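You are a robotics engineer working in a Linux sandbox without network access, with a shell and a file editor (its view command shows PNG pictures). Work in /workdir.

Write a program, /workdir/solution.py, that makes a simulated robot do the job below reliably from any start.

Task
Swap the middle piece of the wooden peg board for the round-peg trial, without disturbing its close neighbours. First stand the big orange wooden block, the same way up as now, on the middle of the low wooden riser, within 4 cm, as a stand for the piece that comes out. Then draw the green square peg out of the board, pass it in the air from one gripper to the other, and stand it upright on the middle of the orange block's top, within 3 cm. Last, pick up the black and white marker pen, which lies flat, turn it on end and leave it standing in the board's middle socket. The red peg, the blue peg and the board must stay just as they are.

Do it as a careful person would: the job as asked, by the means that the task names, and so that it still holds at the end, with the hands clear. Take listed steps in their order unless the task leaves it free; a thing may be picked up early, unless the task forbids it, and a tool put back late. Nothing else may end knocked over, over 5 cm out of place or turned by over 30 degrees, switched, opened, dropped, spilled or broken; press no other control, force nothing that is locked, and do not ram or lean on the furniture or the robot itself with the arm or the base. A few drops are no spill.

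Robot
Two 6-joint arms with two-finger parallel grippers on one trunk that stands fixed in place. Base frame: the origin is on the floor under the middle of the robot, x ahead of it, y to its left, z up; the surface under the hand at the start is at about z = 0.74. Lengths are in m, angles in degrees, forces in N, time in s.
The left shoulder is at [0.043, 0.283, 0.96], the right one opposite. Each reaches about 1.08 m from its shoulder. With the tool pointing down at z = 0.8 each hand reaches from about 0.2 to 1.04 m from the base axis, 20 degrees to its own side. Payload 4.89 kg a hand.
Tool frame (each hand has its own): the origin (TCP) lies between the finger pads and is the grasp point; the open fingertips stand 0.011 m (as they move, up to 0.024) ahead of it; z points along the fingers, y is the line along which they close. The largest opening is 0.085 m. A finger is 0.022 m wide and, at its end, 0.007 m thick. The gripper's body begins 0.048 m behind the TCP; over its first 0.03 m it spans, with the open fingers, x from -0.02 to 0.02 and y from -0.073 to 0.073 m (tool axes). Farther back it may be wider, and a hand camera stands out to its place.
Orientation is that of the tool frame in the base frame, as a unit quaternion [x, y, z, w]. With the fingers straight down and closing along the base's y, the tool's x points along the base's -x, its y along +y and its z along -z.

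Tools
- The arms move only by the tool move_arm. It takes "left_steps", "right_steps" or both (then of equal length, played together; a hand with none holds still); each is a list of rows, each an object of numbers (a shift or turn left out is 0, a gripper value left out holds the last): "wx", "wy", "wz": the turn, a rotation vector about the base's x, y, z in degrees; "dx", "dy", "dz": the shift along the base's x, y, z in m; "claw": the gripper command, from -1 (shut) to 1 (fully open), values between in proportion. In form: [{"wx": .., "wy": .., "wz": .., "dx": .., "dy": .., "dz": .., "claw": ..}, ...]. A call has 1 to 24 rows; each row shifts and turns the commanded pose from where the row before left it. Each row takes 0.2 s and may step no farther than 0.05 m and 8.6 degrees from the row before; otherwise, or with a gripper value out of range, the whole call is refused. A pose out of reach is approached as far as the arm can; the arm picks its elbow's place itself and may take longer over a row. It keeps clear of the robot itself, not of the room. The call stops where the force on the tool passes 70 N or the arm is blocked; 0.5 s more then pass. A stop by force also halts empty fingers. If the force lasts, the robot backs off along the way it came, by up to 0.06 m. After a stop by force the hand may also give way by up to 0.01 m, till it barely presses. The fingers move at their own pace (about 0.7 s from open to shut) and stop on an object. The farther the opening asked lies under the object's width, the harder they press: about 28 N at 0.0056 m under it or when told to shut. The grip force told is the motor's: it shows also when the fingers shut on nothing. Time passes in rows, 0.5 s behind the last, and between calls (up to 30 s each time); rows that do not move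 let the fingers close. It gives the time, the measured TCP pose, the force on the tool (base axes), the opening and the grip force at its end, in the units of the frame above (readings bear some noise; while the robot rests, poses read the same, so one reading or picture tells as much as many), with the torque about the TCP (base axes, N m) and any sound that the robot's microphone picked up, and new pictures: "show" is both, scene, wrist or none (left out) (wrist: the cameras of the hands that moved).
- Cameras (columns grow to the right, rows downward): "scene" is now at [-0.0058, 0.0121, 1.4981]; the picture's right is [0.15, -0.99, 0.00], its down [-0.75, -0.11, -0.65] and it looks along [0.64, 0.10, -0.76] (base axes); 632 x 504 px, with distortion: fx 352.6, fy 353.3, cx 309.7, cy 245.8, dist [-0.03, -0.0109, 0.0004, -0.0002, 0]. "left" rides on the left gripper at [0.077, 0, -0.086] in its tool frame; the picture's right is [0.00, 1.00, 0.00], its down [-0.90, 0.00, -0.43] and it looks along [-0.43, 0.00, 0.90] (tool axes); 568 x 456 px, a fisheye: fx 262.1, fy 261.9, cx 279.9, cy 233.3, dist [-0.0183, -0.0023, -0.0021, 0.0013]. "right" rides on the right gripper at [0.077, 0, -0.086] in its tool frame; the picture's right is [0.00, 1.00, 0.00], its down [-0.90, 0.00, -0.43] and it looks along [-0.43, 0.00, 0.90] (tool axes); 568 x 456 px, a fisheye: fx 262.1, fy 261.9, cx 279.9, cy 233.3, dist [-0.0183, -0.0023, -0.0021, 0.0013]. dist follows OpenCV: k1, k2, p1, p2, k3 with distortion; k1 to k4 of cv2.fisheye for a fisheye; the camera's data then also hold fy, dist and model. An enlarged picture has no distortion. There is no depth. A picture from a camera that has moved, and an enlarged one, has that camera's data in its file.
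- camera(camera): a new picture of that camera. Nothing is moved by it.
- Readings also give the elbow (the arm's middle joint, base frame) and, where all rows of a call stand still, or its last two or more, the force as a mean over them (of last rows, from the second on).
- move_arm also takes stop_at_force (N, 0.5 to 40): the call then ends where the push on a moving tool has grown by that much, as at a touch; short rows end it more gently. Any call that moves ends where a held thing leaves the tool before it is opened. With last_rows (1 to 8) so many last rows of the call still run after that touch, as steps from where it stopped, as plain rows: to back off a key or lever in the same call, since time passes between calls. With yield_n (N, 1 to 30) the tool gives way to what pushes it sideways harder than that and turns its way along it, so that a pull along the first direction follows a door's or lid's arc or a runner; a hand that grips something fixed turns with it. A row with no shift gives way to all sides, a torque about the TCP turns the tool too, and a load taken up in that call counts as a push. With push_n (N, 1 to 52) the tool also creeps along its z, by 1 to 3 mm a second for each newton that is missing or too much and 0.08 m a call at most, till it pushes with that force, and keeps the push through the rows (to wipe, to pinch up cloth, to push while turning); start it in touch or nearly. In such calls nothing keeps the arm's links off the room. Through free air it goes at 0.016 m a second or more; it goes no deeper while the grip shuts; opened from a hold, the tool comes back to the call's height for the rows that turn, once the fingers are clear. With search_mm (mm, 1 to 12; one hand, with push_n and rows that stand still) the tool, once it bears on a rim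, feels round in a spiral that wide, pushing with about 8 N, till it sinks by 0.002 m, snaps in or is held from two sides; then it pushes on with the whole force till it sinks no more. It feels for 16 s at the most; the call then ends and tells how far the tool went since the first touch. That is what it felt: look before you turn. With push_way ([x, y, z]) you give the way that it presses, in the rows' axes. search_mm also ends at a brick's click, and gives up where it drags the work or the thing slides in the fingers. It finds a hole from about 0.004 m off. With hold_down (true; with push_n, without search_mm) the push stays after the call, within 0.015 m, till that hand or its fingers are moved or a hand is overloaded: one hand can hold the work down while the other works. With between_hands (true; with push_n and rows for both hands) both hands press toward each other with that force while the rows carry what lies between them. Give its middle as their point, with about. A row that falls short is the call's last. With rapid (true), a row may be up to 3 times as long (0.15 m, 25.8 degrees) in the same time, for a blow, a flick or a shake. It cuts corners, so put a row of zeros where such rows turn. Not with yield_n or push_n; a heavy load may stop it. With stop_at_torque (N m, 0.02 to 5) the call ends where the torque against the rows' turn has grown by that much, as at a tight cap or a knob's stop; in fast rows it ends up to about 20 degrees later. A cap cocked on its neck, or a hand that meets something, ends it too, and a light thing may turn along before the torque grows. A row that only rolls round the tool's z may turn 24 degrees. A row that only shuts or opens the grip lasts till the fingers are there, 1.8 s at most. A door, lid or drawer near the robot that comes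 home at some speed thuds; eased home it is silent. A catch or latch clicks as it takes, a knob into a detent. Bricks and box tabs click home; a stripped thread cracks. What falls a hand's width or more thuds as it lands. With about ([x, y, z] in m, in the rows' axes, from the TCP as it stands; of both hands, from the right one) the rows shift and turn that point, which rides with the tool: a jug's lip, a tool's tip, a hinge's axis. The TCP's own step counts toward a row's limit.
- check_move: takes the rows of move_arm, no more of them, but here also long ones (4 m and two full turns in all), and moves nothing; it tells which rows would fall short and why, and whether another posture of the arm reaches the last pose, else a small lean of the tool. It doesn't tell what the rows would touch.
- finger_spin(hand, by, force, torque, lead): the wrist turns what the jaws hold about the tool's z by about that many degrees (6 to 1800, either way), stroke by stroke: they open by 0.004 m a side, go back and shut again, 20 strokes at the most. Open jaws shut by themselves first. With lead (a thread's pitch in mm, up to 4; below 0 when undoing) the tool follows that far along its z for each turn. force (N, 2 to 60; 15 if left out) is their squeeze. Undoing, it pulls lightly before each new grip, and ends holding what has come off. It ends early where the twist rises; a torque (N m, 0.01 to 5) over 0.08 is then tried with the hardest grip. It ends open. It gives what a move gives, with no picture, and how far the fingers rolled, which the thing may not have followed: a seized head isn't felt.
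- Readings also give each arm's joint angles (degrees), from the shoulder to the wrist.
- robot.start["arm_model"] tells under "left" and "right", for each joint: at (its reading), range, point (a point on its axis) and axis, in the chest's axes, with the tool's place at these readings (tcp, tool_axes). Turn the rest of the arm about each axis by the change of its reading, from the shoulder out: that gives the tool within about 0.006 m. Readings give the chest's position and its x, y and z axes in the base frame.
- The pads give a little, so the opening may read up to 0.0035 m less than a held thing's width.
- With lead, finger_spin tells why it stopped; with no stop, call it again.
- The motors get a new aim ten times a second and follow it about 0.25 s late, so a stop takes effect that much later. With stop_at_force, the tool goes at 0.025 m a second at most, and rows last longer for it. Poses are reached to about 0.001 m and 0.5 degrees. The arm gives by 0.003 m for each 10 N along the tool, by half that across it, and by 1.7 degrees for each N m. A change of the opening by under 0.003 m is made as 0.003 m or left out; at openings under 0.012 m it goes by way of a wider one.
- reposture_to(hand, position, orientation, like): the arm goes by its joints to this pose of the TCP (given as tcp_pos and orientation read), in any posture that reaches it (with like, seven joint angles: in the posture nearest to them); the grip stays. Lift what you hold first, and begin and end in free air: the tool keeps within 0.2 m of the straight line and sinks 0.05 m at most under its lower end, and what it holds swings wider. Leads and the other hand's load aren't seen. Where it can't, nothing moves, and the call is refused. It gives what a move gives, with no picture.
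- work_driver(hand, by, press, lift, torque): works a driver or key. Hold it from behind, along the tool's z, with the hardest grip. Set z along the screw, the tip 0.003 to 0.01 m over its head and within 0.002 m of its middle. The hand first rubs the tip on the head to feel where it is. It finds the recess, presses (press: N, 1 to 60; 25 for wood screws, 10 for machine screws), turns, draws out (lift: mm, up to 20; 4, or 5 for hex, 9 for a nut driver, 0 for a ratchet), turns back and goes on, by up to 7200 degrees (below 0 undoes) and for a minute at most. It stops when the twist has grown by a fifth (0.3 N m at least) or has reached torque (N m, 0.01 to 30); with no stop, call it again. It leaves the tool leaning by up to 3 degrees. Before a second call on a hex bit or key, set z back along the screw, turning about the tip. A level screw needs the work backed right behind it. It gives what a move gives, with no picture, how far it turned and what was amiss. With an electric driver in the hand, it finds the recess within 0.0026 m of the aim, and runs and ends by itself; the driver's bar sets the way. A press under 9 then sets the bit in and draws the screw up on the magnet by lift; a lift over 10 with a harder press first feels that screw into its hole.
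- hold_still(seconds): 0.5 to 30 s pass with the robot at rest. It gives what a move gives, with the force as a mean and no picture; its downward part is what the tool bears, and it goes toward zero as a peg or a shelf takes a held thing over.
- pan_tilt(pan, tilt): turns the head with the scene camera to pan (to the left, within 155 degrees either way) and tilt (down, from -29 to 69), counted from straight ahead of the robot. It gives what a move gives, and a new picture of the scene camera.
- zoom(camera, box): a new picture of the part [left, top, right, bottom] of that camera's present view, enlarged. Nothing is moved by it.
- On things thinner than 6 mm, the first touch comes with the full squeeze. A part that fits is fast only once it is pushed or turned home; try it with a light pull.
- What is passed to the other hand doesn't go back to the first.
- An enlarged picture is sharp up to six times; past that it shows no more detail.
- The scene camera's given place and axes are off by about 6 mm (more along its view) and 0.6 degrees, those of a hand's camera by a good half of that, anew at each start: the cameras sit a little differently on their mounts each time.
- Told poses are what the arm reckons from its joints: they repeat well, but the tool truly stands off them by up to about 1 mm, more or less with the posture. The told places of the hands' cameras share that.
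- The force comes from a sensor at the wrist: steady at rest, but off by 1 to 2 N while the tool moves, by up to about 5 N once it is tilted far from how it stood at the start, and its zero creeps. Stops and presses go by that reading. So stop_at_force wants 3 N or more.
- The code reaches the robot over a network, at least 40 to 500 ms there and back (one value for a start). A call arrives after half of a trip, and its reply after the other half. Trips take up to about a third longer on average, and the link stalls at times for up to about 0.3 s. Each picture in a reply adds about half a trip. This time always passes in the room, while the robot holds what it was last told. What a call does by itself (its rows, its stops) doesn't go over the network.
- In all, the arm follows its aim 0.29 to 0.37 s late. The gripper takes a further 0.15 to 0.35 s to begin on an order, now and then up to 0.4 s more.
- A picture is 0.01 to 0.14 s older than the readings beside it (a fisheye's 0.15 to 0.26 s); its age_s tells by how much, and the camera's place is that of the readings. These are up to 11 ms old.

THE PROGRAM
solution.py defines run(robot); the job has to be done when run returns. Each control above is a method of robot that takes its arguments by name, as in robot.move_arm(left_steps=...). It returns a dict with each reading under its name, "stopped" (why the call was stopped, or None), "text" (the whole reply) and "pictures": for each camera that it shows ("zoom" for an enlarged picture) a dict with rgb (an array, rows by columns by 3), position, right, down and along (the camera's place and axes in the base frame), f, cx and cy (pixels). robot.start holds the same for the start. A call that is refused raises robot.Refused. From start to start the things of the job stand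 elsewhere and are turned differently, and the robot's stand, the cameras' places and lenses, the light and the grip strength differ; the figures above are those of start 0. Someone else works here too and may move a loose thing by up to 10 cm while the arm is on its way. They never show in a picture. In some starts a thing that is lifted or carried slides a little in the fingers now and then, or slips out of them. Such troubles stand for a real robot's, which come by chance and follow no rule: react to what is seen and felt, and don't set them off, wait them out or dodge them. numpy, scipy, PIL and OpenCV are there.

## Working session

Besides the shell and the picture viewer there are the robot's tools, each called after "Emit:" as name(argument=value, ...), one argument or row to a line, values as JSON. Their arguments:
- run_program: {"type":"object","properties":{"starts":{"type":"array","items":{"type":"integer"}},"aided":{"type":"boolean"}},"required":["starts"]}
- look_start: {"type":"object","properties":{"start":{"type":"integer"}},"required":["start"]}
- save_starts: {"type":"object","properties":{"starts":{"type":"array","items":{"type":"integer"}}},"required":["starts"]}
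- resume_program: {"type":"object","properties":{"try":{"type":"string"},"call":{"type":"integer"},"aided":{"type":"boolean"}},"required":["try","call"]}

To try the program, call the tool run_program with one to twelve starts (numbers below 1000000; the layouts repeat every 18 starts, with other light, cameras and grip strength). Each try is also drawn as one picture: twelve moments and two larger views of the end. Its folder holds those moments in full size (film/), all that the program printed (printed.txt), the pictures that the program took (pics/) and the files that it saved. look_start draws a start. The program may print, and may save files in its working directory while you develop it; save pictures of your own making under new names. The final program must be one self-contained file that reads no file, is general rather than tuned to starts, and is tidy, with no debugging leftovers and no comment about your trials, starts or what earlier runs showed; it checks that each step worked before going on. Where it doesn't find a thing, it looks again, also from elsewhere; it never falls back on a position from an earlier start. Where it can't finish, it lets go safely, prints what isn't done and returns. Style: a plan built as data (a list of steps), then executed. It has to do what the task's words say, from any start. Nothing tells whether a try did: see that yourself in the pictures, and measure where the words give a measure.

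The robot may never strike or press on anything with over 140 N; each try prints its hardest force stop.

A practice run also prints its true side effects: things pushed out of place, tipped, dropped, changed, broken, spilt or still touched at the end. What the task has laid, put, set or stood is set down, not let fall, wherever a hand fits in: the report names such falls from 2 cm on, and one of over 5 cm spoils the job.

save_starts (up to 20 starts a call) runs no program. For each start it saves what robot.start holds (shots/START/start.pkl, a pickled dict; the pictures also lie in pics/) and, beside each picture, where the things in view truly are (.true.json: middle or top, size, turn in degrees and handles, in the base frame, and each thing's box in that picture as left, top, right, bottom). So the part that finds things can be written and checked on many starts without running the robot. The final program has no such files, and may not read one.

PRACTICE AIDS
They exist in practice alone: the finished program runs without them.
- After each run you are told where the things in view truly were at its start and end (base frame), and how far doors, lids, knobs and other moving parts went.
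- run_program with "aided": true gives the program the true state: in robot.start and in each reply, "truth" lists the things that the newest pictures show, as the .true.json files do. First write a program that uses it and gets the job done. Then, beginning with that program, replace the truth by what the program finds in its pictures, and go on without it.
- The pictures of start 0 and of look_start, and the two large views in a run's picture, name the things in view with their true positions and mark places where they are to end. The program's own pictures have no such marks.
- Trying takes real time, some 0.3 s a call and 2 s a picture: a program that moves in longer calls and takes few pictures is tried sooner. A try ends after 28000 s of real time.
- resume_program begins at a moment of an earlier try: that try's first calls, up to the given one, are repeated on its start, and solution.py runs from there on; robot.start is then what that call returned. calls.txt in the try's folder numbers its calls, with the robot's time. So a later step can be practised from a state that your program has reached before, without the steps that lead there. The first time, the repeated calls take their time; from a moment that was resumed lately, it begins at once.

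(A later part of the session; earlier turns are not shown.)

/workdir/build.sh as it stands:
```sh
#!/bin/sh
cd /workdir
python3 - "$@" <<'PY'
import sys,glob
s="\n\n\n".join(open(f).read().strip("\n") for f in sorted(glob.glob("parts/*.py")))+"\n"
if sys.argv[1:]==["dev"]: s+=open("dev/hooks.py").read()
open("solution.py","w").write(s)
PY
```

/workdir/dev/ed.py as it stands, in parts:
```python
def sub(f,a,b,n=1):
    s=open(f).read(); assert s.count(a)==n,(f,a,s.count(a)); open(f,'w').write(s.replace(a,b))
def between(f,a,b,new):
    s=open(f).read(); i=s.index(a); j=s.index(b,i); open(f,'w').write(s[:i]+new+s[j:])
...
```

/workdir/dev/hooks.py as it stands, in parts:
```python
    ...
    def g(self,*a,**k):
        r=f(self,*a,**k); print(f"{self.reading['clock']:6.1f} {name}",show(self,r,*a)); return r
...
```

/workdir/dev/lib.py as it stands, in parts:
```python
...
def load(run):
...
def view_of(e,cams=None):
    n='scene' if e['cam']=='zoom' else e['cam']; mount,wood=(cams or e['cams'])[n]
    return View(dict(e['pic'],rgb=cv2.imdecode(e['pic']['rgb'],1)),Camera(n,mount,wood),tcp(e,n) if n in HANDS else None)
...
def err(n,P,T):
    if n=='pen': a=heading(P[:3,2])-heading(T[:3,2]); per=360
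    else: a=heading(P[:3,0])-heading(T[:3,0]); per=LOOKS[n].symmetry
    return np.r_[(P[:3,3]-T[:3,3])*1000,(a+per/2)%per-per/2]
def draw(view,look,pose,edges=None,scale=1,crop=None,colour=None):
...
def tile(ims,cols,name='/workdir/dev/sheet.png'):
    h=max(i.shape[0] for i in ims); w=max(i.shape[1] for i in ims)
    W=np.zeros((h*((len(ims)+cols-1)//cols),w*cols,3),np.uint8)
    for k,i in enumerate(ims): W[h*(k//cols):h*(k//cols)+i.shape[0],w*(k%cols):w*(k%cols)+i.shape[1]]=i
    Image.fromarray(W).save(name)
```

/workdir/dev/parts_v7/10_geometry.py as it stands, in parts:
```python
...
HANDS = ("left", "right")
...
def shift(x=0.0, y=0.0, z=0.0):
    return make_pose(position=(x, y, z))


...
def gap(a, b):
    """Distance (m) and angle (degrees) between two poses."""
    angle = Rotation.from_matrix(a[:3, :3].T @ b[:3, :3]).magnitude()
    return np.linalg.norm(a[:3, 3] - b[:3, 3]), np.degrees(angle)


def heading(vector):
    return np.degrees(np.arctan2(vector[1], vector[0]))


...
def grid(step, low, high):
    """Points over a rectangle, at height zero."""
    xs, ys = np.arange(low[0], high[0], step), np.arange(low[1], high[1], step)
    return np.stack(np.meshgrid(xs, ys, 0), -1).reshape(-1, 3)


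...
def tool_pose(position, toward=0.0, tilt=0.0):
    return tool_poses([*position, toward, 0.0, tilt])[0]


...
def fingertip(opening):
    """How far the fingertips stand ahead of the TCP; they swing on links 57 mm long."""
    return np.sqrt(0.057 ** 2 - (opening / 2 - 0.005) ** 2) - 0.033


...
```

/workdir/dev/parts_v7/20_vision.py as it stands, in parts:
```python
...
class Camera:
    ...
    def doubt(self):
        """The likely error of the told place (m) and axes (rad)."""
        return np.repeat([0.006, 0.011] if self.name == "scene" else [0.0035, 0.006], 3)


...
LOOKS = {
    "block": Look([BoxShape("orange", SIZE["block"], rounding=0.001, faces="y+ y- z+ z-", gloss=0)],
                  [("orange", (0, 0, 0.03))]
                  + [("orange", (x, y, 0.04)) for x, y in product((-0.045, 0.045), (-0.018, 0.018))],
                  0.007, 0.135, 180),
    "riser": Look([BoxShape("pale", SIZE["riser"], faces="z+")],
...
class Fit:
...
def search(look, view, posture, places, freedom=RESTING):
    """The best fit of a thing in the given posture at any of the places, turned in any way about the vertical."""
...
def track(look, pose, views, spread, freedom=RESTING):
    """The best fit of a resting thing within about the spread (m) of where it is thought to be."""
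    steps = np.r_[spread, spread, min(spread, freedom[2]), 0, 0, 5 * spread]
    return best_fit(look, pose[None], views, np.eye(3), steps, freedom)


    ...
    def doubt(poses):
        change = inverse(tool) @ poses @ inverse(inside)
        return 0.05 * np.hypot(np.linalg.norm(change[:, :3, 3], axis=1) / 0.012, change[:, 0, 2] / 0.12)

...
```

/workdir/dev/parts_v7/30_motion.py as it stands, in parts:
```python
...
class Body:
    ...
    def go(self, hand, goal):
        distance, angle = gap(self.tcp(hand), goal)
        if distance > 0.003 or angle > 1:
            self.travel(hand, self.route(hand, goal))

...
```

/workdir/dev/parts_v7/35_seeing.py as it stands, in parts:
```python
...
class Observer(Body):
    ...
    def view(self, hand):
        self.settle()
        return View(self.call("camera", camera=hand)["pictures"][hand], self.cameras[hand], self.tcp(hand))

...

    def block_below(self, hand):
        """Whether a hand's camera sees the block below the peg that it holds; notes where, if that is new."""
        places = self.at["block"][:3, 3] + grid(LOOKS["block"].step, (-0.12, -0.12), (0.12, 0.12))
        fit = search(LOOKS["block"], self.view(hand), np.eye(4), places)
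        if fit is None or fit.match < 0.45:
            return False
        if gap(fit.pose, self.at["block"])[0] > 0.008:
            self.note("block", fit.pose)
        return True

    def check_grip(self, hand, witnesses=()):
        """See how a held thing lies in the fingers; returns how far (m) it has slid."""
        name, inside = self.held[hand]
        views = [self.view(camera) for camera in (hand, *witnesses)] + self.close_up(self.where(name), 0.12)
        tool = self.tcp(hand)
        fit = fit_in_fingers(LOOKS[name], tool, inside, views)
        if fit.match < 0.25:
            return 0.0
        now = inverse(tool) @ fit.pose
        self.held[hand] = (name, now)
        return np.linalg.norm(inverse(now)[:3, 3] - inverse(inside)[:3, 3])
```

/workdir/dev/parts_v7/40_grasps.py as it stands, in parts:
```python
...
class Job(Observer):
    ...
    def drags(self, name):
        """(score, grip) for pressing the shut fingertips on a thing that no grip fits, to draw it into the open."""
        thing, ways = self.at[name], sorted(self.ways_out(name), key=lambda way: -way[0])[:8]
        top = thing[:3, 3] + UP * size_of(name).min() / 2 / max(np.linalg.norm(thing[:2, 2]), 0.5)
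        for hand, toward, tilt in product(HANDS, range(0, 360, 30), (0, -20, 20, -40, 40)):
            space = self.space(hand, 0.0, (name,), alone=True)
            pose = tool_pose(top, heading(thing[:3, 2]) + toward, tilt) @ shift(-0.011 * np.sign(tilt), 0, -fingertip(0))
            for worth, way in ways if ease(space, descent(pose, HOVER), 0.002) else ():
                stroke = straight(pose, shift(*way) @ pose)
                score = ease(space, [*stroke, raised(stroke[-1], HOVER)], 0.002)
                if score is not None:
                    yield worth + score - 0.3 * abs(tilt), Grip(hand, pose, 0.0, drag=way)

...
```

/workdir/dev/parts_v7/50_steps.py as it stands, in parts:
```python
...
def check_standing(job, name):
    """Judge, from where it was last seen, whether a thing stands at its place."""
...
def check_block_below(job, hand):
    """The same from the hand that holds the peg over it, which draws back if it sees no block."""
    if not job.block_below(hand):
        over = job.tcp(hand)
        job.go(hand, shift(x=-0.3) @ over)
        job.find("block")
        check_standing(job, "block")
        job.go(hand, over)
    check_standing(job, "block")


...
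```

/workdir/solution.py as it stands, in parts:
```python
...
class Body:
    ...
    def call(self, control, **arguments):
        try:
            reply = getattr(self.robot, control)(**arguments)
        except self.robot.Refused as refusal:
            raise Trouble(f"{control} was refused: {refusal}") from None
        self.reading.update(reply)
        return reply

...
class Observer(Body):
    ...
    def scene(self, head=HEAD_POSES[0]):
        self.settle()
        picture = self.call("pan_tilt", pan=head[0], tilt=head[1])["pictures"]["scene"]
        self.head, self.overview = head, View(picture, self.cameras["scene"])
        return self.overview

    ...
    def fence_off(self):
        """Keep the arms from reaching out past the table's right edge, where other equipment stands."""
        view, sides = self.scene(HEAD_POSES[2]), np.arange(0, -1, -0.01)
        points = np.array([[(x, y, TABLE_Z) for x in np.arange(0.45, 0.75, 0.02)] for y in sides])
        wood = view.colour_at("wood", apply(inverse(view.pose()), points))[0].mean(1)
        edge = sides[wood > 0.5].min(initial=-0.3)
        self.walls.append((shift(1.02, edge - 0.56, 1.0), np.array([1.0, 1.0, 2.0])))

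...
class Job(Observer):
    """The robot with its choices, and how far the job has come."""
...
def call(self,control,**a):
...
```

```bash
cd /workdir && for s in 447 461 460; do echo == $s; grep -v '^\s*$' runs/018_start$s/printed.txt | grep -E 'block|peg' | cut -c1-140 | tail -32; done; cat dev/lib.py
```

```text
== 447
 117.2 choose_grip block left [  0.441   0.245   0.827  13.363   0.072 -44.112] False None | lean 0 hd -19
 126.7 spot block True err [ 0.3  0.7 -2.8] true tilt 0 m 0.81/0.81
 131.3 still_there block True m 0.75
 138.5 grasp left block True 0.0549
 142.1 check_grip left block slid 1.7 lean 0.4 err [ 0.3  0.7 -2. ] true tilt 0 m 0.55
 142.1 choose_place block [  0.998   0.055   0.899 129.89    0.006 -43.906]
 150.6 check_grip left block slid 4.2 lean 3.8 err [-1.8 -0.8 -6. ] true tilt 0 m 0.59
 158.8 check_grip left block slid 5.5 lean 0.7 err [ 1.1  0.9 -0.5] true tilt 0 m 0.66
 167.0 check_grip left block slid 0.4 lean 1.1 err [ 1.   0.5 -0.9] true tilt 0 m 0.68
 175.2 check_grip left block slid 0.3 lean 1.4 err [ 0.9  0.9 -0.5] true tilt 0 m 0.72
 183.4 check_grip left block slid 0.3 lean 2.2 err [ 0.8 -0.1 -0.6] true tilt 0 m 0.70
 191.2 check_grip left block slid 0.3 lean 2.7 err [ 1.4  0.3 -0.7] true tilt 0 m 0.72
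 204.6 check_grip left block slid 1.0 lean 3.0 err [ 0.7  2.6 -0.8] true tilt 0 m 0.60
 211.8 check_grip left block slid 0.4 lean 0.6 err [ 0.7  2.6 -1.4] true tilt 3 m 0.62
 218.1   TRUE SLIDE block in left [-26.   0.  28.] -> [-31.  -1.  36.] tilt 1 z 0.86 put
 238.6 spot peg True err [-0.1  0.3  0.5] true tilt 0 m 0.33/0.38/1.00
 238.6 choose_grip peg right [  0.68    0.191   0.833 -89.493  -0.    -11.996] False None | lean 0 hd 85
 252.6 spot peg True err [0.6 0.  0.4] true tilt 0 m 0.67/0.28/1.00
 257.7 still_there peg True m 0.79
 264.7 grasp right peg True 0.0301
 269.0 check_grip right peg slid 0.7 lean 0.3 err [ 0.6 -0.1  0. ] true tilt 0 m 0.70
 282.2 check_grip right peg slid 1.7 lean 1.1 err [ 0.5 -0.3  1.6] true tilt 1 m 0.82
 292.9 check_grip right peg slid 1.6 lean 0.6 err [ 0.9 -0.6  0.2] true tilt 1 m 0.73
 304.3 grasp left peg True 0.0301
 314.5 check_grip left peg slid 0.9 lean 0.4 err [ 0.1 -0.3  0.7] true tilt 1 m 0.60
 314.5 spot block True err [0.3 2.  0.8] true tilt 0 m 0.08/0.93/0.89
 314.5 choose_place peg [  0.988   0.059   0.937 -39.657   0.017  65.414]
 330.5 check_grip left peg slid 2.3 lean 1.3 err [-1.2  1.5  0.4] true tilt 1 m 0.64
 330.5 block_below True err [-7.1  9.  -0.5] true tilt 0 m 0.63
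 337.2 check_grip left peg slid 0.5 lean 0.2 err [-1.6  1.5  1.5] true tilt 1 m 0.63
 337.2 block_below True err [-7.1  9.  -0.5] true tilt 0 m 0.61
 532.8 spot block True err [ 2.2  2.  -0.1] true tilt 0 m 0.11/0.81/0.81
== 461
 227.2 spot peg True err [ 0.1 -0.7  0.3] true tilt 0 m 0.67/0.26/1.00
 232.6 still_there peg True m 1.00
 239.8 grasp left peg True 0.03
 244.3 check_grip left peg slid 0.8 lean 0.4 err [ 0.1  0.2 -0.4] true tilt 0 m 0.84
 258.0 check_grip left peg slid 2.8 lean 0.6 err [ 1.8 -0.1 -1.9] true tilt 1 m 0.96
 269.6 check_grip left peg slid 1.8 lean 0.9 err [ 1.  -0.2 -0.3] true tilt 1 m 0.82
 281.5 grasp right peg True 0.03
 291.7 check_grip right peg slid 3.0 lean 1.7 err [ 2.   0.5 -3.9] true tilt 1 m 0.60
 291.7 spot block True err [ 1.3 -0.8  1. ] true tilt 0 m 0.24/0.98/0.98
 291.7 choose_place peg [ 0.887 -0.222  0.941 -0.106 -0.29  67.515]
 307.7 check_grip right peg slid 4.2 lean 1.0 err [1.2 0.4 0.3] true tilt 2 m 0.50
 307.7 block_below True err [-30.2  18.9   0.7] true tilt 0 m 0.49
stand the peg on the middle of the block: the block does not stand at its place
 338.7 spot block True err [ 2.6 -1.1  0.2] true tilt 0 m 0.27/0.98/0.30
 338.7 choose_grip block right [   0.9     -0.222    0.887 -120.473    0.034  -17.946] False None | lean 0 hd 92
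 351.6 spot block True err [-1.  -0.6 -0.7] true tilt 0 m 1.00/1.00
 356.6 still_there block True m 0.81
 364.0 grasp right block True 0.0548
 367.9 check_grip right block slid 2.0 lean 1.7 err [ 1.1 -0.1  0.7] true tilt 0 m 0.65
 367.9 choose_place block [   0.896   -0.221    0.885 -139.701   -1.627  -18.359]
 378.6 check_grip right block slid 0.7 lean 0.5 err [ 1.  -0.8  0.3] true tilt 2 m 0.68
 409.7 spot peg True err [ 1.6 -2.  -0.2] true tilt 90 m 1.00/0.46/1.00
 409.7 choose_grip peg right [  0.659  -0.344   0.767  45.326   0.    -35.002] False None | lean 90 hd 45
 419.8 spot peg True err [ 0.2 -0.2 -0.5] true tilt 90 m 0.58/1.00
 425.0 still_there peg True m 1.00
 432.4 grasp right peg True 0.03
 436.2 check_grip right peg slid 2.7 lean 89.5 err [-0.9  0.1  1.5] true tilt 90 m 0.76
 436.2 spot block True err [ 1.3 -0.6  1.4] true tilt 0 m 0.32/0.79/0.79
 436.2 choose_place peg [ 0.888 -0.221  0.972 10.332  0.377 54.61 ]
 450.8 check_grip right peg slid 1.9 lean 1.0 err [0.  0.7 1.5] true tilt 1 m 0.74
 450.8 block_below True err [ 1.3 -0.6  1.4] true tilt 0 m 0.71
 555.8 spot block True err [ 2.3 -1.   0.6] true tilt 0 m 0.05/0.83/0.83
== 460
  27.4 spot block True err [ 8.3  4.1 -9.6] true tilt 0 m 0.99/0.92
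 117.3 spot block True err [ 5.2 -3.9 -9.4] true tilt 0 m 0.99/0.89/0.83
 117.3 choose_grip block right [  0.389  -0.205   0.805  92.083  -0.405 -17.88 ] False None | lean 0 hd -161
 127.6 spot block True err [-0.8 -0.6  0.1] true tilt 0 m 0.95/0.53
 132.2 spot block True err [-0.6 -0.1 -0.5] true tilt 0 m 0.98/0.98
 136.8 still_there block True m 0.84
 143.3 grasp right block True 0.0552
 146.9 check_grip right block slid 1.0 lean 0.6 err [ 0.2 -0.5 -0.6] true tilt 0 m 0.60
 146.9 choose_place block [  0.946  -0.248   0.887 149.572   0.473 -18.193]
 155.4 check_grip right block slid 0.2 lean 0.5 err [ 0.1 -0.9 -0.9] true tilt 0 m 0.54
 163.6 check_grip right block slid 0.9 lean 1.0 err [-0.3 -0.6 -0.2] true tilt 0 m 0.51
 171.5 check_grip right block slid 0.5 lean 0.5 err [-1.  -0.5  0.1] true tilt 0 m 0.51
 179.6 check_grip right block slid 0.2 lean 0.1 err [-0.5 -0.5  0.1] true tilt 0 m 0.54
 192.2 check_grip right block slid 0.7 lean 0.2 err [-0.5 -0.5 -1.1] true tilt 0 m 0.59
 222.7 spot peg True err [ 0.  -1.1  0.2] true tilt 0 m 0.38/0.42/1.00
 222.7 choose_grip peg left [  0.63   -0.11    0.833  89.125   0.    -11.994] False None | lean 0 hd -89
 236.0 spot peg True err [ 0.2 -0.5  0. ] true tilt 0 m 0.67/0.28/1.00
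 240.8 still_there peg True m 1.00
 247.0 grasp left peg True 0.03
 251.1 check_grip left peg slid 1.5 lean 0.1 err [-0.  -0.1  1.4] true tilt 0 m 0.66
 263.5 check_grip left peg slid 1.0 lean 0.6 err [ 1.  -0.9  0.5] true tilt 0 m 0.76
 273.8 check_grip left peg slid 0.2 lean 0.3 err [ 0.7 -0.7  0.3] true tilt 0 m 0.89
 284.3 grasp right peg True 0.03
 294.2 check_grip right peg slid 0.7 lean 0.2 err [-0.5 -1.4  0.5] true tilt 0 m 0.64
 294.2 spot block True err [ 2.  -2.8 -0.3] true tilt 0 m 0.12/0.98/0.97
 294.2 choose_place peg [ 0.941 -0.249  0.935 -9.992 -0.243 64.819]
 309.2 check_grip right peg slid 2.1 lean 2.6 err [ 1.6 -0.7 -1.4] true tilt 0 m 0.46
 309.2 block_below False err [ 2.  -2.8 -0.3] true tilt 0 m 0.45
 320.2 spot block True err [ 1.8 -2.7 -0.1] true tilt 0 m 0.28/0.98/0.98
 331.9 check_grip right peg slid 1.0 lean 0.8 err [ 2.6 -0.6 -1.9] true tilt 2 m 0.46
 331.9 block_below True err [ 1.8 -2.7 -0.1] true tilt 0 m 0.51
 435.7 spot block True err [ 2.3 -2.9 -0.4] true tilt 0 m 0.76/0.86/0.87
import glob,time,sys,pickle
for f in sorted(glob.glob('/workdir/parts/*.py')): exec(compile(open(f).read(),f,'exec'))
exec(open('/workdir/dev/data.py').read())
from PIL import Image
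np.set_printoptions(suppress=True,precision=2,linewidth=200)
def load(run):
    L=pickle.load(open(f'/workdir/runs/{run}/log.pkl','rb')); T={}; R={}
    for e in L:
        T.update(truth_of(e['truth'])); e['T']=dict(T)
        for t in e['truth'] or []:
            if t['name'] in NAMES and 'centre' in t: R[NAMES[t['name']]]=t
        e['R']=dict(R)
        (e['cam'],e['pic']),=e['pictures'].items(); e['clock']=e['reading']['clock']
    return L
def view_of(e,cams=None):
    n='scene' if e['cam']=='zoom' else e['cam']; mount,wood=(cams or e['cams'])[n]
    return View(dict(e['pic'],rgb=cv2.imdecode(e['pic']['rgb'],1)),Camera(n,mount,wood),tcp(e,n) if n in HANDS else None)
def tcp(e,h): return make_pose(Rotation.from_quat(e['reading'][h+'_orientation']).as_matrix(),e['reading'][h+'_tcp_pos'])
def err(n,P,T):
    if n=='pen': a=heading(P[:3,2])-heading(T[:3,2]); per=360
    else: a=heading(P[:3,0])-heading(T[:3,0]); per=LOOKS[n].symmetry
    return np.r_[(P[:3,3]-T[:3,3])*1000,(a+per/2)%per-per/2]
def draw(view,look,pose,edges=None,scale=1,crop=None,colour=None):
    im=view.lens['rgb'] if colour is None else np.repeat((view.likeness(colour)*255).astype(np.uint8)[...,None],3,2)
    im=cv2.resize(im,None,fx=scale,fy=scale,interpolation=cv2.INTER_CUBIC).copy()
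    tc=inverse(view.pose())@pose; allp=[]
    for sh in look.shapes:
        p,o,b=(x[0] for x in sh.outline(inverse(tc)[None,:3,3])); uv,seen=view.pixels(apply(tc,p))
        for u in uv[b&seen]: cv2.circle(im,tuple(((u+.5)*scale).astype(int)),1,(0,255,255),-1); allp.append((u+.5)*scale)
    if edges is not None:
        for u,w in zip(edges.pixels,edges.weights):
            if w>0.3: cv2.circle(im,tuple(((u+.5)*scale).astype(int)),1,(255,0,255),-1)
    if crop and allp:
        a=np.array(allp); c=(a.min(0)+a.max(0))/2; r=(a.max(0)-a.min(0)).max()*0.65+5
        M=np.array([[crop/2/r,0,crop/2-c[0]*crop/2/r],[0,crop/2/r,crop/2-c[1]*crop/2/r]]); im=cv2.warpAffine(im,M,(crop,crop),flags=cv2.INTER_AREA)
    elif crop: im=cv2.resize(im,(crop,crop),interpolation=cv2.INTER_AREA)
    return im
def tile(ims,cols,name='/workdir/dev/sheet.png'):
    h=max(i.shape[0] for i in ims); w=max(i.shape[1] for i in ims)
    W=np.zeros((h*((len(ims)+cols-1)//cols),w*cols,3),np.uint8)
    for k,i in enumerate(ims): W[h*(k//cols):h*(k//cols)+i.shape[0],w*(k%cols):w*(k%cols)+i.shape[1]]=i
    Image.fromarray(W).save(name)
```

```bash
cd /workdir && cat > dev/t_below.py <<'EOF'
exec(open('/workdir/dev/lib.py').read())
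ims=[]
for run in sys.argv[1:]:
    L=load(run)
    es=[e for e in L if e['tag']=='put' and e['cam'] in HANDS and any(n=='peg' for n,_ in e['held'].values())]
    e=es[0]; v=view_of(e); T=e['T']['block']
    places=e['at']['block'][:3,3]+grid(LOOKS['block'].step,(-.12,-.12),(.12,.12))
    f=search(LOOKS['block'],v,np.eye(4),places); g=track(LOOKS['block'],e['at']['block'],[v],0.002)
    print(run,'search',err('block',f.pose,T),round(f.match,2),round(f.merit,2),'track',err('block',g.pose,T),round(g.match,2),round(g.merit,2))
    ims+= [draw(v,LOOKS['block'],f.pose),draw(v,LOOKS['block'],T,colour='orange')]
tile(ims,2)
EOF
python3 dev/t_below.py 018_start447 018_start461 018_start460
```

```text
018_start447 search [-7.14  9.02 -0.47  0.17] 0.63 1.09 track [-1.58  2.71 -0.76  0.08] 0.63 1.04
018_start461 search [-30.18  18.85   0.73 -31.5 ] 0.49 0.86 track [-0.89  0.28  1.21 -0.67] 0.62 1.12
018_start460 search [ 1.17 -0.37 -0.59 -0.75] 0.45 0.84 track [ 0.89 -1.43 -0.8  -0.27] 0.55 0.92
```

View /workdir/dev/sheet.png

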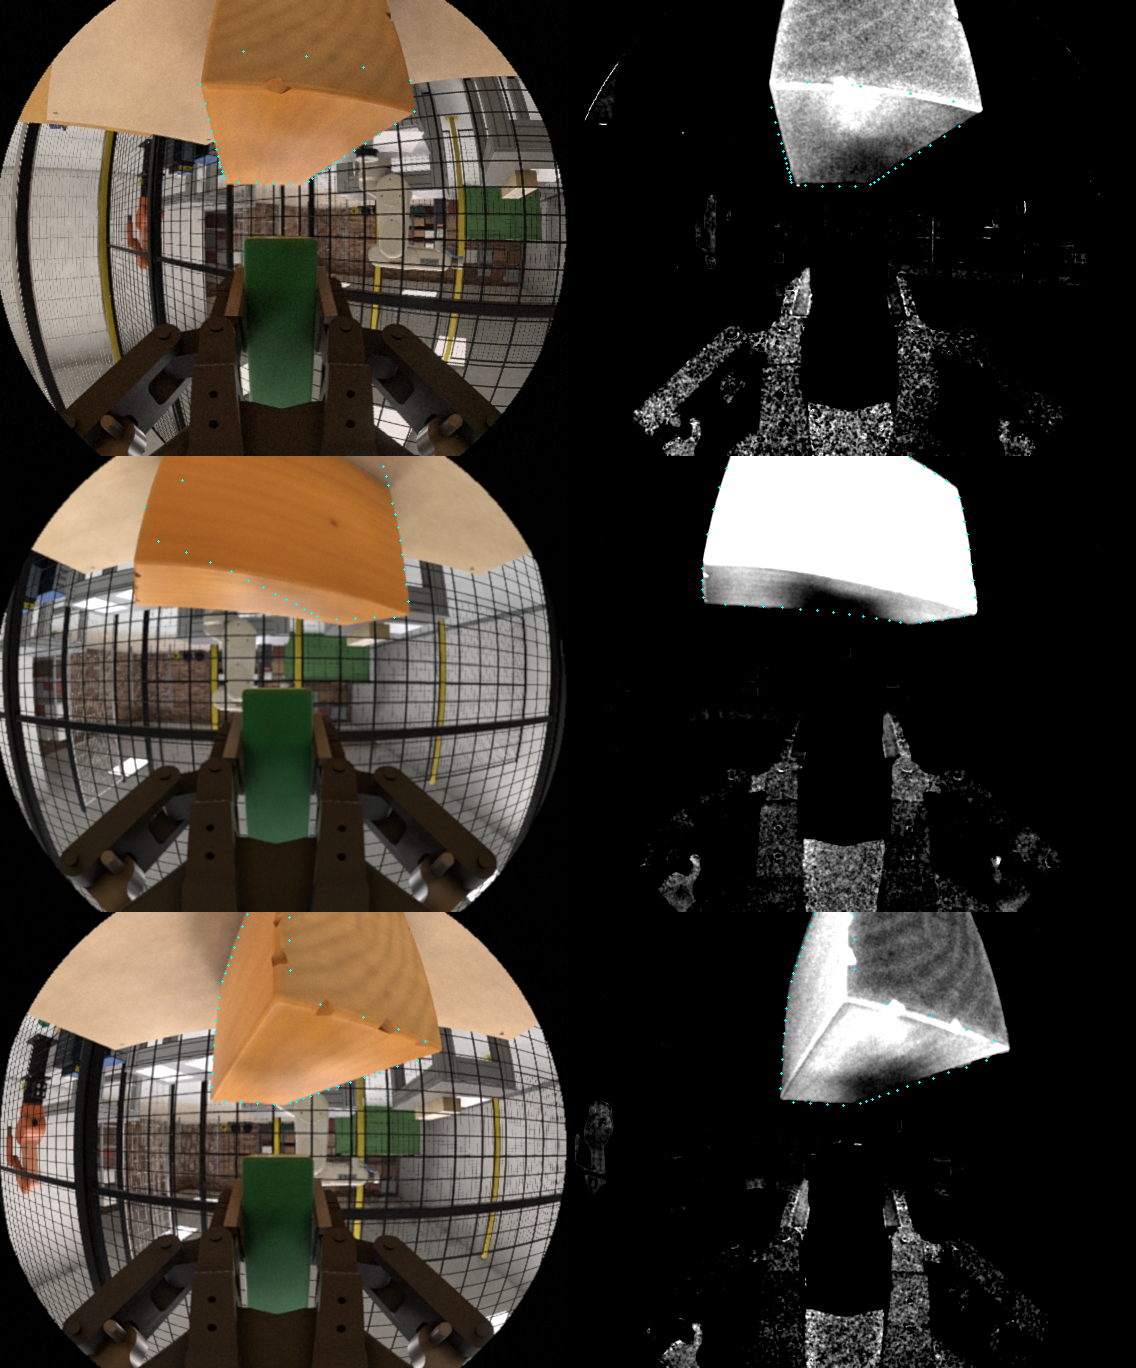

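```bash
cd /workdir && cat > dev/t_below2.py <<'EOF'
exec(open('/workdir/dev/lib.py').read())
import os
from multiprocessing import Pool
def one(run):
    try: L=load(run)
    except Exception: return None
    es=[e for e in L if e['tag'] in('put/check_grip',) and e['cam'] in HANDS and any(n in('peg','green') for n,_ in e['held'].values())]
    if not es: return None
    e=es[-1]; v=view_of(e); P=e['at']['block']; rnd=np.random.default_rng(1)
    if np.linalg.norm(e['T']['block'][:3,3]-P[:3,3])>.01: return None
    g=track(LOOKS['block'],P,[v],0.002); out=[(0,g.match,gap(g.pose,P)[0])]
    for d in (.02,.03,.05,.08):
        for k in range(6):
            a=rnd.uniform(0,6.28); Q=shift(d*np.cos(a),d*np.sin(a))@P
            g=track(LOOKS['block'],Q,[v],0.002); out.append((d,g.match,gap(g.pose,Q)[0]))
    return out
runs=sorted(r for r in os.listdir('/workdir/runs') if r[:3]>='013')
with Pool(os.cpu_count()) as p: R=[r for r in p.map(one,runs) if r]
A=np.array([x for r in R for x in r]); print(len(R))
s=A[A[:,0]==0]; print('stayed match',np.sort(s[:,1]).round(2)); print('gap',np.sort(s[:,2]*1000).round(0))
for th in (.35,.4,.45):
  for gp in (.008,.012):
    print(th,gp,[(d,round(((A[:,0]==d)&(A[:,1]>th)&(A[:,2]<gp)).sum()/(A[:,0]==d).sum(),2)) for d in (0,.02,.03,.05,.08)])
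EOF
nproc; time python3 dev/t_below2.py
```

```text
2
52
stayed match [0.43 0.48 0.52 0.55 0.56 0.56 0.56 0.58 0.58 0.58 0.61 0.62 0.62 0.62 0.62 0.62 0.62 0.64 0.64 0.64 0.65 0.67 0.68 0.68 0.68 0.69 0.71 0.71 0.71 0.73 0.74 0.74 0.75 0.76 0.76 0.76 0.76 0.78 0.78
 0.78 0.8  0.81 0.85 0.86 0.86 0.88 0.92 0.95 0.96 0.99 0.99 0.99]
gap [0. 1. 1. 1. 1. 1. 1. 1. 1. 2. 2. 2. 2. 2. 2. 2. 2. 2. 2. 2. 2. 2. 2. 2. 2. 2. 3. 3. 3. 3. 3. 3. 3. 3. 3. 3. 3. 3. 3. 3. 3. 4. 4. 4. 4. 4. 5. 5. 6. 6. 6. 6.]
0.35 0.008 [(0, np.float64(1.0)), (0.02, np.float64(0.05)), (0.03, np.float64(0.01)), (0.05, np.float64(0.01)), (0.08, np.float64(0.0))]
0.35 0.012 [(0, np.float64(1.0)), (0.02, np.float64(0.13)), (0.03, np.float64(0.05)), (0.05, np.float64(0.03)), (0.08, np.float64(0.0))]
0.4 0.008 [(0, np.float64(1.0)), (0.02, np.float64(0.04)), (0.03, np.float64(0.01)), (0.05, np.float64(0.01)), (0.08, np.float64(0.0))]
0.4 0.012 [(0, np.float64(1.0)), (0.02, np.float64(0.12)), (0.03, np.float64(0.05)), (0.05, np.float64(0.03)), (0.08, np.float64(0.0))]
0.45 0.008 [(0, np.float64(0.98)), (0.02, np.float64(0.04)), (0.03, np.float64(0.01)), (0.05, np.float64(0.0)), (0.08, np.float64(0.0))]
0.45 0.012 [(0, np.float64(0.98)), (0.02, np.float64(0.12)), (0.03, np.float64(0.04)), (0.05, np.float64(0.01)), (0.08, np.float64(0.0))]
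real	0m56.823s
user	1m42.883s
sys	0m2.886s
```

```bash
cd /workdir && cat > /tmp/e.py <<'EOF'
exec(open('dev/ed.py').read())
between(S,'    def block_below(self, hand):','    def check_grip(', '''    def block_below(self, hand):
        """Whether a hand's camera sees the block, where it was, below the peg that it holds."""
        fit = track(LOOKS["block"], self.at["block"], [self.view(hand)], 0.002)
        return fit.match > 0.4 and gap(fit.pose, self.at["block"])[0] < 0.008

''')
sub(T,'''which draws back if it sees no block."""''','''which draws back for a better look if in doubt."""''')
sub(T,'''        job.go(hand, over)
    check_standing(job, "block")
''','''        job.go(hand, over)
''')
sub(G,'''            pose = tool_pose(top, heading(thing[:3, 2]) + toward, tilt) @ shift(-0.011 * np.sign(tilt), 0, -fingertip(0))
''','''            pose = tool_pose(top, heading(thing[:3, 2]) + toward, tilt)
            pose = pose @ shift(-0.011 * np.sign(tilt), 0, -fingertip(0))
''')
EOF
cat dev/ed.py; python3 /tmp/e.py; sed -n 178,192p parts/35_seeing.py; sed -n 232,256p runs/017_start447/calls.txt | cut -c1-150
```

```text
def sub(f,a,b,n=1):
    s=open(f).read(); assert s.count(a)==n,(f,a,s.count(a)); open(f,'w').write(s.replace(a,b))
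def between(f,a,b,new):
    s=open(f).read(); i=s.index(a); j=s.index(b,i); open(f,'w').write(s[:i]+new+s[j:])
P,V,M,S,G,T=['/workdir/parts/'+n+'.py' for n in('10_geometry','20_vision','30_motion','35_seeing','40_grasps','50_steps')]
        if not views:
            return False
        fit = (fit_in_socket(in_socket(self.at["board"], name), views) if name == "pen"
               else track(LOOKS[name], self.at[name], views, 0.003))
        if fit.match > 0.45:
            self.note(name, fit.pose)
        return fit.match > 0.45

    def still_there(self, name, hand):
        """Whether a thing is where the open fingers of a hand are about to come down on it."""
        pose = self.at[name]
        look = LOOKS["seated peg" if name == "peg" and self.in_board(name) else name]
        fit = track(look, pose, [self.view(hand)], 0.002)
        across = (fit.pose - pose)[:3, 3] @ self.tcp(hand)[:3, 1]
        return fit.match > 0.4 and abs(across) < 0.004 and gap(pose, fit.pose)[1] < 8
232 467.2 s hold_still
233 469.0 s move_arm
234 471.7 s move_arm
235 472.1 s check_move
236 476.3 s move_arm
237 477.6 s hold_still
238 477.9 s camera
239 478.4 s zoom
240 480.4 s zoom
241 481.6 s check_move
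242 485.6 s move_arm
243 487.8 s move_arm
244 489.3 s hold_still
245 491.8 s move_arm
246 492.2 s check_move
247 497.1 s move_arm
248 498.4 s hold_still
249 498.6 s zoom
250 500.7 s pan_tilt
251 502.2 s zoom
252 504.9 s zoom
253 506.9 s pan_tilt
254 508.4 s zoom
255 511.0 s zoom
256 513.2 s pan_tilt
```

Emit:
save_starts(
  starts=[447],
)

```text
shots/447: start.pkl, pics/000_scene.true.json, pics/000_right.true.json, pics/000_left.true.json
```

```bash
cd /workdir && cat > dev/mkresume.py <<'EOF'
# usage: mkresume.py run clock start placed taker [extra python]
exec(open('/workdir/dev/lib.py').read())
import base64,zlib,subprocess
run,clock,start=sys.argv[1],float(sys.argv[2]),sys.argv[3]
L=load(run); e=[x for x in L if x['clock']<=clock+0.05][-1]
st=pickle.load(open(f'/workdir/shots/{start}/start.pkl','rb'))
tolist=lambda d:{k:np.asarray(v).tolist() for k,v in d.items()}
state=dict(at=tolist(e['at']),held={h:(n,p.tolist()) for h,(n,p) in e['held'].items()},cams={n:(m.tolist(),None if w is None else w.tolist()) for n,(m,w) in e['cams'].items()},
  arm_model=st['arm_model'],chest=list(st['chest position']),placed=sys.argv[4].split(','),taker=sys.argv[5])
print({k:np.array(v)[:3,3].round(3) for k,v in state['at'].items()},state['held'].keys(),{k:(v['centre'],v['tilt']) for k,v in e['R'].items()})
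extra=sys.argv[6] if len(sys.argv)>6 else ''
subprocess.run(['/workdir/build.sh','dev'])
open('/workdir/solution.py','a').write(f'''
STATE={state!r}
_init=Job.__init__
def init(self,robot):
    robot.start.update(arm_model=STATE["arm_model"]); robot.start["chest position"]=STATE["chest"]
    _init(self,robot)
    self.at={{k:np.array(v) for k,v in STATE["at"].items()}}
    self.held={{h:(n,np.array(p)) for h,(n,p) in STATE["held"].items()}}
    for n,(m,w) in STATE["cams"].items(): self.cameras[n].mount=np.array(m); self.cameras[n].wood=np.array(w)
    self.placed=set(STATE["placed"]); self.taker=STATE["taker"] if STATE["taker"] in HANDS else None
    self.call("hold_still",seconds=0.5)
    self.fence_off(); self.table=self.scene()
    job=self
'''+''.join('    '+l+'\n' for l in extra.split('\\n'))+'''
Job.__init__=init
PLAN=PLAN[2:]
''')
EOF
python3 dev/mkresume.py 017_start447 478.4 447 block left 'job.lost["peg"]=job.tcp("left")@job.held.pop("left")[1]; job.rest(); job.table=job.scene()'; grep -v '^\s*$' runs/017_start447/printed.txt | awk '$1>465 && $1<530 || /^[a-z]/' | cut -c1-160 | head -30
```

```text
{'board': array([0.68, 0.19, 0.76]), 'red': array([0.68, 0.26, 0.8 ]), 'blue': array([0.68, 0.12, 0.8 ]), 'riser': array([1.  , 0.05, 0.78]), 'pen': array([0.44, 0.58, 0.75]), 'block': array([0.99, 0.05, 0.86])} dict_keys(['left']) {'block': ([0.995, 0.051, 0.859], 0), 'peg': ([0.601, -0.039, 0.854], 1), 'pen': ([0.442, 0.575, 0.749], 0), 'red': ([0.68, 0.261, 0.794], 0), 'blue': ([0.68, 0.121, 0.794], 0), 'board': ([0.68, 0.191, 0.761], 0), 'riser': ([0.996, 0.052, 0.776], 0)}
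pass the peg to the other gripper: the peg slipped out of the right hand
pass the peg to the other gripper: the peg slipped out of the left hand
pass the peg to the other gripper: the peg slipped out of the right hand
 467.2 grasp left peg True 0.0301
 477.6 check_grip left peg slid 1.1 lean 1.3 err [0.9 0.3 0.2] true tilt 1 m 0.64
 477.6 choose_place peg [  0.988   0.055   0.936 -19.472  -0.047  64.686]
 487.8   stopped: put/carry stopped in row 8 (left hand): the held thing left the tool; the commanded pose is now the 
 487.8   TRUE MOVE block [0.995 0.051 0.859] -> [1.031 0.093 0.859] tilt 0 put/carry
 487.8   TRUE SLIDE peg in left [-14.  -0.   2.] -> [164. -97.  85.] tilt 90 z 0.755 put/carry
 489.3   TRUE MOVE block [1.031 0.093 0.859] -> [1.044 0.11  0.859] tilt 0 put/carry
stand the peg on the middle of the block: the peg slipped out of the left hand
 498.4 spot board True err [0.  0.3 0. ] true tilt 0 m 0.93/1.00
 500.7 spot peg True err [ 0.6  2.  -0.2] true tilt 90 m 1.00/0.46/1.00
draw the green peg out of the board: there is no way to take the peg
 500.7 spot board True err [0.  0.3 0. ] true tilt 0 m 1.00
 506.9 spot peg True err [ 0.6  2.  -0.2] true tilt 90 m 1.00/0.42/1.00
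draw the green peg out of the board: there is no way to take the peg
 506.9 spot board True err [0.  0.3 0. ] true tilt 0 m 1.00
 513.2 spot peg True err [ 0.6  2.  -0.2] true tilt 90 m 1.00/0.46/1.00
draw the green peg out of the board: there is no way to take the peg
 513.2 spot board True err [0.  0.3 0. ] true tilt 0 m 1.00
 519.8 spot peg True err [ 0.6  2.  -0.2] true tilt 90 m 1.00/0.42/1.00
draw the green peg out of the board: there is no way to take the peg
 519.8 spot board True err [ 0.   0.3 -0. ] true tilt 0 m 1.00
 526.4 spot peg True err [ 0.6  2.  -0.2] true tilt 90 m 1.00/0.46/1.00
draw the green peg out of the board: there is no way to take the peg
 526.4 spot board True err [0.  0.3 0. ] true tilt 0 m 1.00
draw the green peg out of the board: there is no way to take the peg
draw the green peg out of the board: there is no way to take the peg
draw the green peg out of the board: there is no way to take the peg
```

Emit:
resume_program(
  try="017_start447",
  call=248,
  aided=true,
)

```text
start 447: the program ran to its end; ended at 732 s after 118 calls; force stops 0; side effects: peg tipped; picture: runs/020_start447/film.png
truly, at the start (base frame, m): wooden block middle [0.439, 0.244, 0.786], turned 13.0 degrees; wooden riser top [0.996, 0.052, 0.813], turned -90.0 degrees; green square peg middle [0.68, 0.191, 0.794], turned -90.0 degrees; marker pen middle [0.442, 0.575, 0.749], turned 42.0 degrees; middle peg socket top [0.68, 0.191, 0.752], turned -90.0 degrees; red square peg middle [0.68, 0.261, 0.794], turned -90.0 degrees; blue square peg middle [0.68, 0.121, 0.794], turned -90.0 degrees; peg board middle [0.68, 0.191, 0.761], turned -90.0 degrees; thin hex key middle [0.575, 0.64, 0.741], turned 97.0 degrees; dark hex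 key middle [0.766, 0.553, 0.741], turned 15.0 degrees
truly, at the end (base frame, m): wooden block middle [1.044, 0.11, 0.859], turned 128.0 degrees; wooden riser top [0.996, 0.052, 0.813], turned -90.0 degrees; green square peg middle [0.453, -0.151, 0.755], turned -33.0 degrees; marker pen middle [0.442, 0.575, 0.749], turned 42.0 degrees; middle peg socket top [0.68, 0.191, 0.752], turned -90.0 degrees; red square peg middle [0.68, 0.261, 0.794], turned -90.0 degrees; blue square peg middle [0.68, 0.121, 0.794], turned -90.0 degrees; thin hex key middle [0.575, 0.64, 0.741], turned 97.0 degrees
```

```bash
cd /workdir && grep -v '^\s*$' runs/020_start447/printed.txt | cut -c1-170 | head -70
```

```text
 501.3 fence_off edge -0.39
 504.8 spot board True  m 1.00
 507.3 spot peg True err [ 0.5  2.  -0.2] true tilt 90 m 1.00/0.46/1.00
 507.3 choose_grip peg right [ 0.84  -0.054  0.794 12.341  0.    -0.   ] False [-0.11313708 -0.11313708  0.        ] | lean 90 hd -78
 522.2 spot peg True err [ 0.1  0.9 -0.4] true tilt 90 m 0.88/1.00
 527.2 still_there peg True m 1.00
 533.5   stopped: pick stopped in row 11 (right hand): the force on the tool changed by as much as was asked; the
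 540.6   TRUE MOVE peg [ 0.839 -0.056  0.755] -> [ 0.728 -0.167  0.755] tilt 90 pick
draw the green peg out of the board: the peg lay where no grip fits and has been drawn out
 552.1 spot board True err [-0.1  0.3 -0. ] true tilt 0 m 1.00
 554.2 spot peg True err [ 0.8  1.1 -0.4] true tilt 90 m 1.00/0.20/0.94
 554.2 choose_grip peg left [  0.728  -0.164   0.766 102.441   0.     -9.98 ] True None | lean 90 hd -78
 568.7 spot peg True err [-1.1  0.9 -0.2] true tilt 90 m 0.47/1.00
 573.6 still_there peg True m 1.00
 580.4 grasp left peg True 0.0301
 584.0 check_grip left peg slid 1.4 lean 89.5 err [-0.2  1.4  1.2] true tilt 90 m 0.68
 584.0 choose_spot left [  0.449  -0.149   0.765 101.971   0.544  -9.329]
 594.9   stopped: pick/put_aside/set_down stopped in row 11 (left hand): the force on the tool changed by as much as was asked; the 
draw the green peg out of the board: the peg lay awkwardly and has been shifted
 610.2 spot board True err [-0.1  0.3 -0. ] true tilt 0 m 1.00
 612.5 spot peg True err [ 1.5 -0.  -0.2] true tilt 90 m 1.00/0.20/1.00
 612.5 choose_grip peg left [  0.457  -0.173   0.767 -77.719   0.    -35.005] False None | lean 90 hd -78
 623.3 spot peg True err [ 0.5 -1.  -0.3] true tilt 90 m 0.58/1.00
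 628.1 still_there peg True m 1.00
 634.9 grasp left peg True 0.0301
 638.6 check_grip left peg slid 2.0 lean 89.4 err [ 0.5 -0.6  0.7] true tilt 90 m 0.72
 638.6 spot block True err [ 2.   2.1 -0.2] true tilt 0 m 0.29/0.98/0.01
stand the peg on the middle of the block: the block does not stand at its place
 638.6 choose_spot left [   0.44    -0.17     0.766 -123.183   -1.     -35.403]
 650.3   stopped: pick/put_aside/set_down stopped in row 11 (left hand): the force on the tool changed by as much as was asked; the 
 665.1 spot board True err [-0.1  0.3  0. ] true tilt 0 m 1.00
 667.4 spot block True err [ 4.2  2.2 -1.5] true tilt 0 m 0.26/1.00/1.00
pick up the orange block: there is no way to take the block
 667.4 spot board True err [-0.1  0.3 -0. ] true tilt 0 m 1.00
 672.9 spot block True err [ 6.1  2.3 -2.7] true tilt 0 m 0.26/1.00/1.00
pick up the orange block: there is no way to take the block
 672.9 spot board True err [-0.1  0.3  0. ] true tilt 0 m 1.00
 678.6 spot block True err [ 7.7  2.4 -3.6] true tilt 0 m 0.26/1.00/1.00
pick up the orange block: there is no way to take the block
 678.6 spot board True err [-0.1  0.3 -0. ] true tilt 0 m 1.00
 684.0 spot block True err [ 9.   2.5 -4.4] true tilt 0 m 0.26/1.00/1.00
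pick up the orange block: there is no way to take the block
 684.0 spot board True err [-0.1  0.3 -0. ] true tilt 0 m 1.00
 689.2 spot block True err [ 9.4  2.6 -4.6] true tilt 0 m 0.26/1.00/0.98
pick up the orange block: there is no way to take the block
 689.2 spot board True err [-0.1  0.3  0. ] true tilt 0 m 1.00
 695.0 spot block True err [ 8.7  2.5 -4.2] true tilt 0 m 0.26/1.00/1.00
pick up the orange block: there is no way to take the block
 695.0 spot board True err [-0.1  0.3 -0. ] true tilt 0 m 1.00
 701.0 spot block True err [ 8.8  2.4 -4.3] true tilt 0 m 0.26/1.00/1.00
pick up the orange block: there is no way to take the block
 701.0 spot board True err [-0.1  0.3 -0. ] true tilt 0 m 1.00
 706.8 spot block True err [ 7.8  2.4 -3.7] true tilt 0 m 0.26/1.00/1.00
pick up the orange block: there is no way to take the block
 706.8 spot board True err [-0.1  0.3 -0. ] true tilt 0 m 1.00
 712.5 spot block True err [ 8.   2.4 -3.8] true tilt 0 m 0.26/1.00/1.00
pick up the orange block: there is no way to take the block
 712.5 spot board True err [-0.1  0.3 -0. ] true tilt 0 m 1.00
 717.7 spot block True err [ 8.2  2.4 -3.9] true tilt 0 m 0.27/1.00/1.00
pick up the orange block: there is no way to take the block
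 717.7 spot board True err [-0.1  0.3 -0. ] true tilt 0 m 1.00
 723.6 spot block True err [ 9.3  2.5 -4.6] true tilt 0 m 0.26/1.00/1.00
pick up the orange block: there is no way to take the block
 723.6 spot board True err [-0.1  0.3  0. ] true tilt 0 m 1.00
 729.3 spot block True err [11.3  2.7 -5.7] true tilt 0 m 0.26/0.98/1.00
pick up the orange block: there is no way to take the block
Not done: pick up the orange block; stand the block on the middle of the riser; draw the green peg out of the board; pass the peg to the other gripper; stand the peg on t
..........
```

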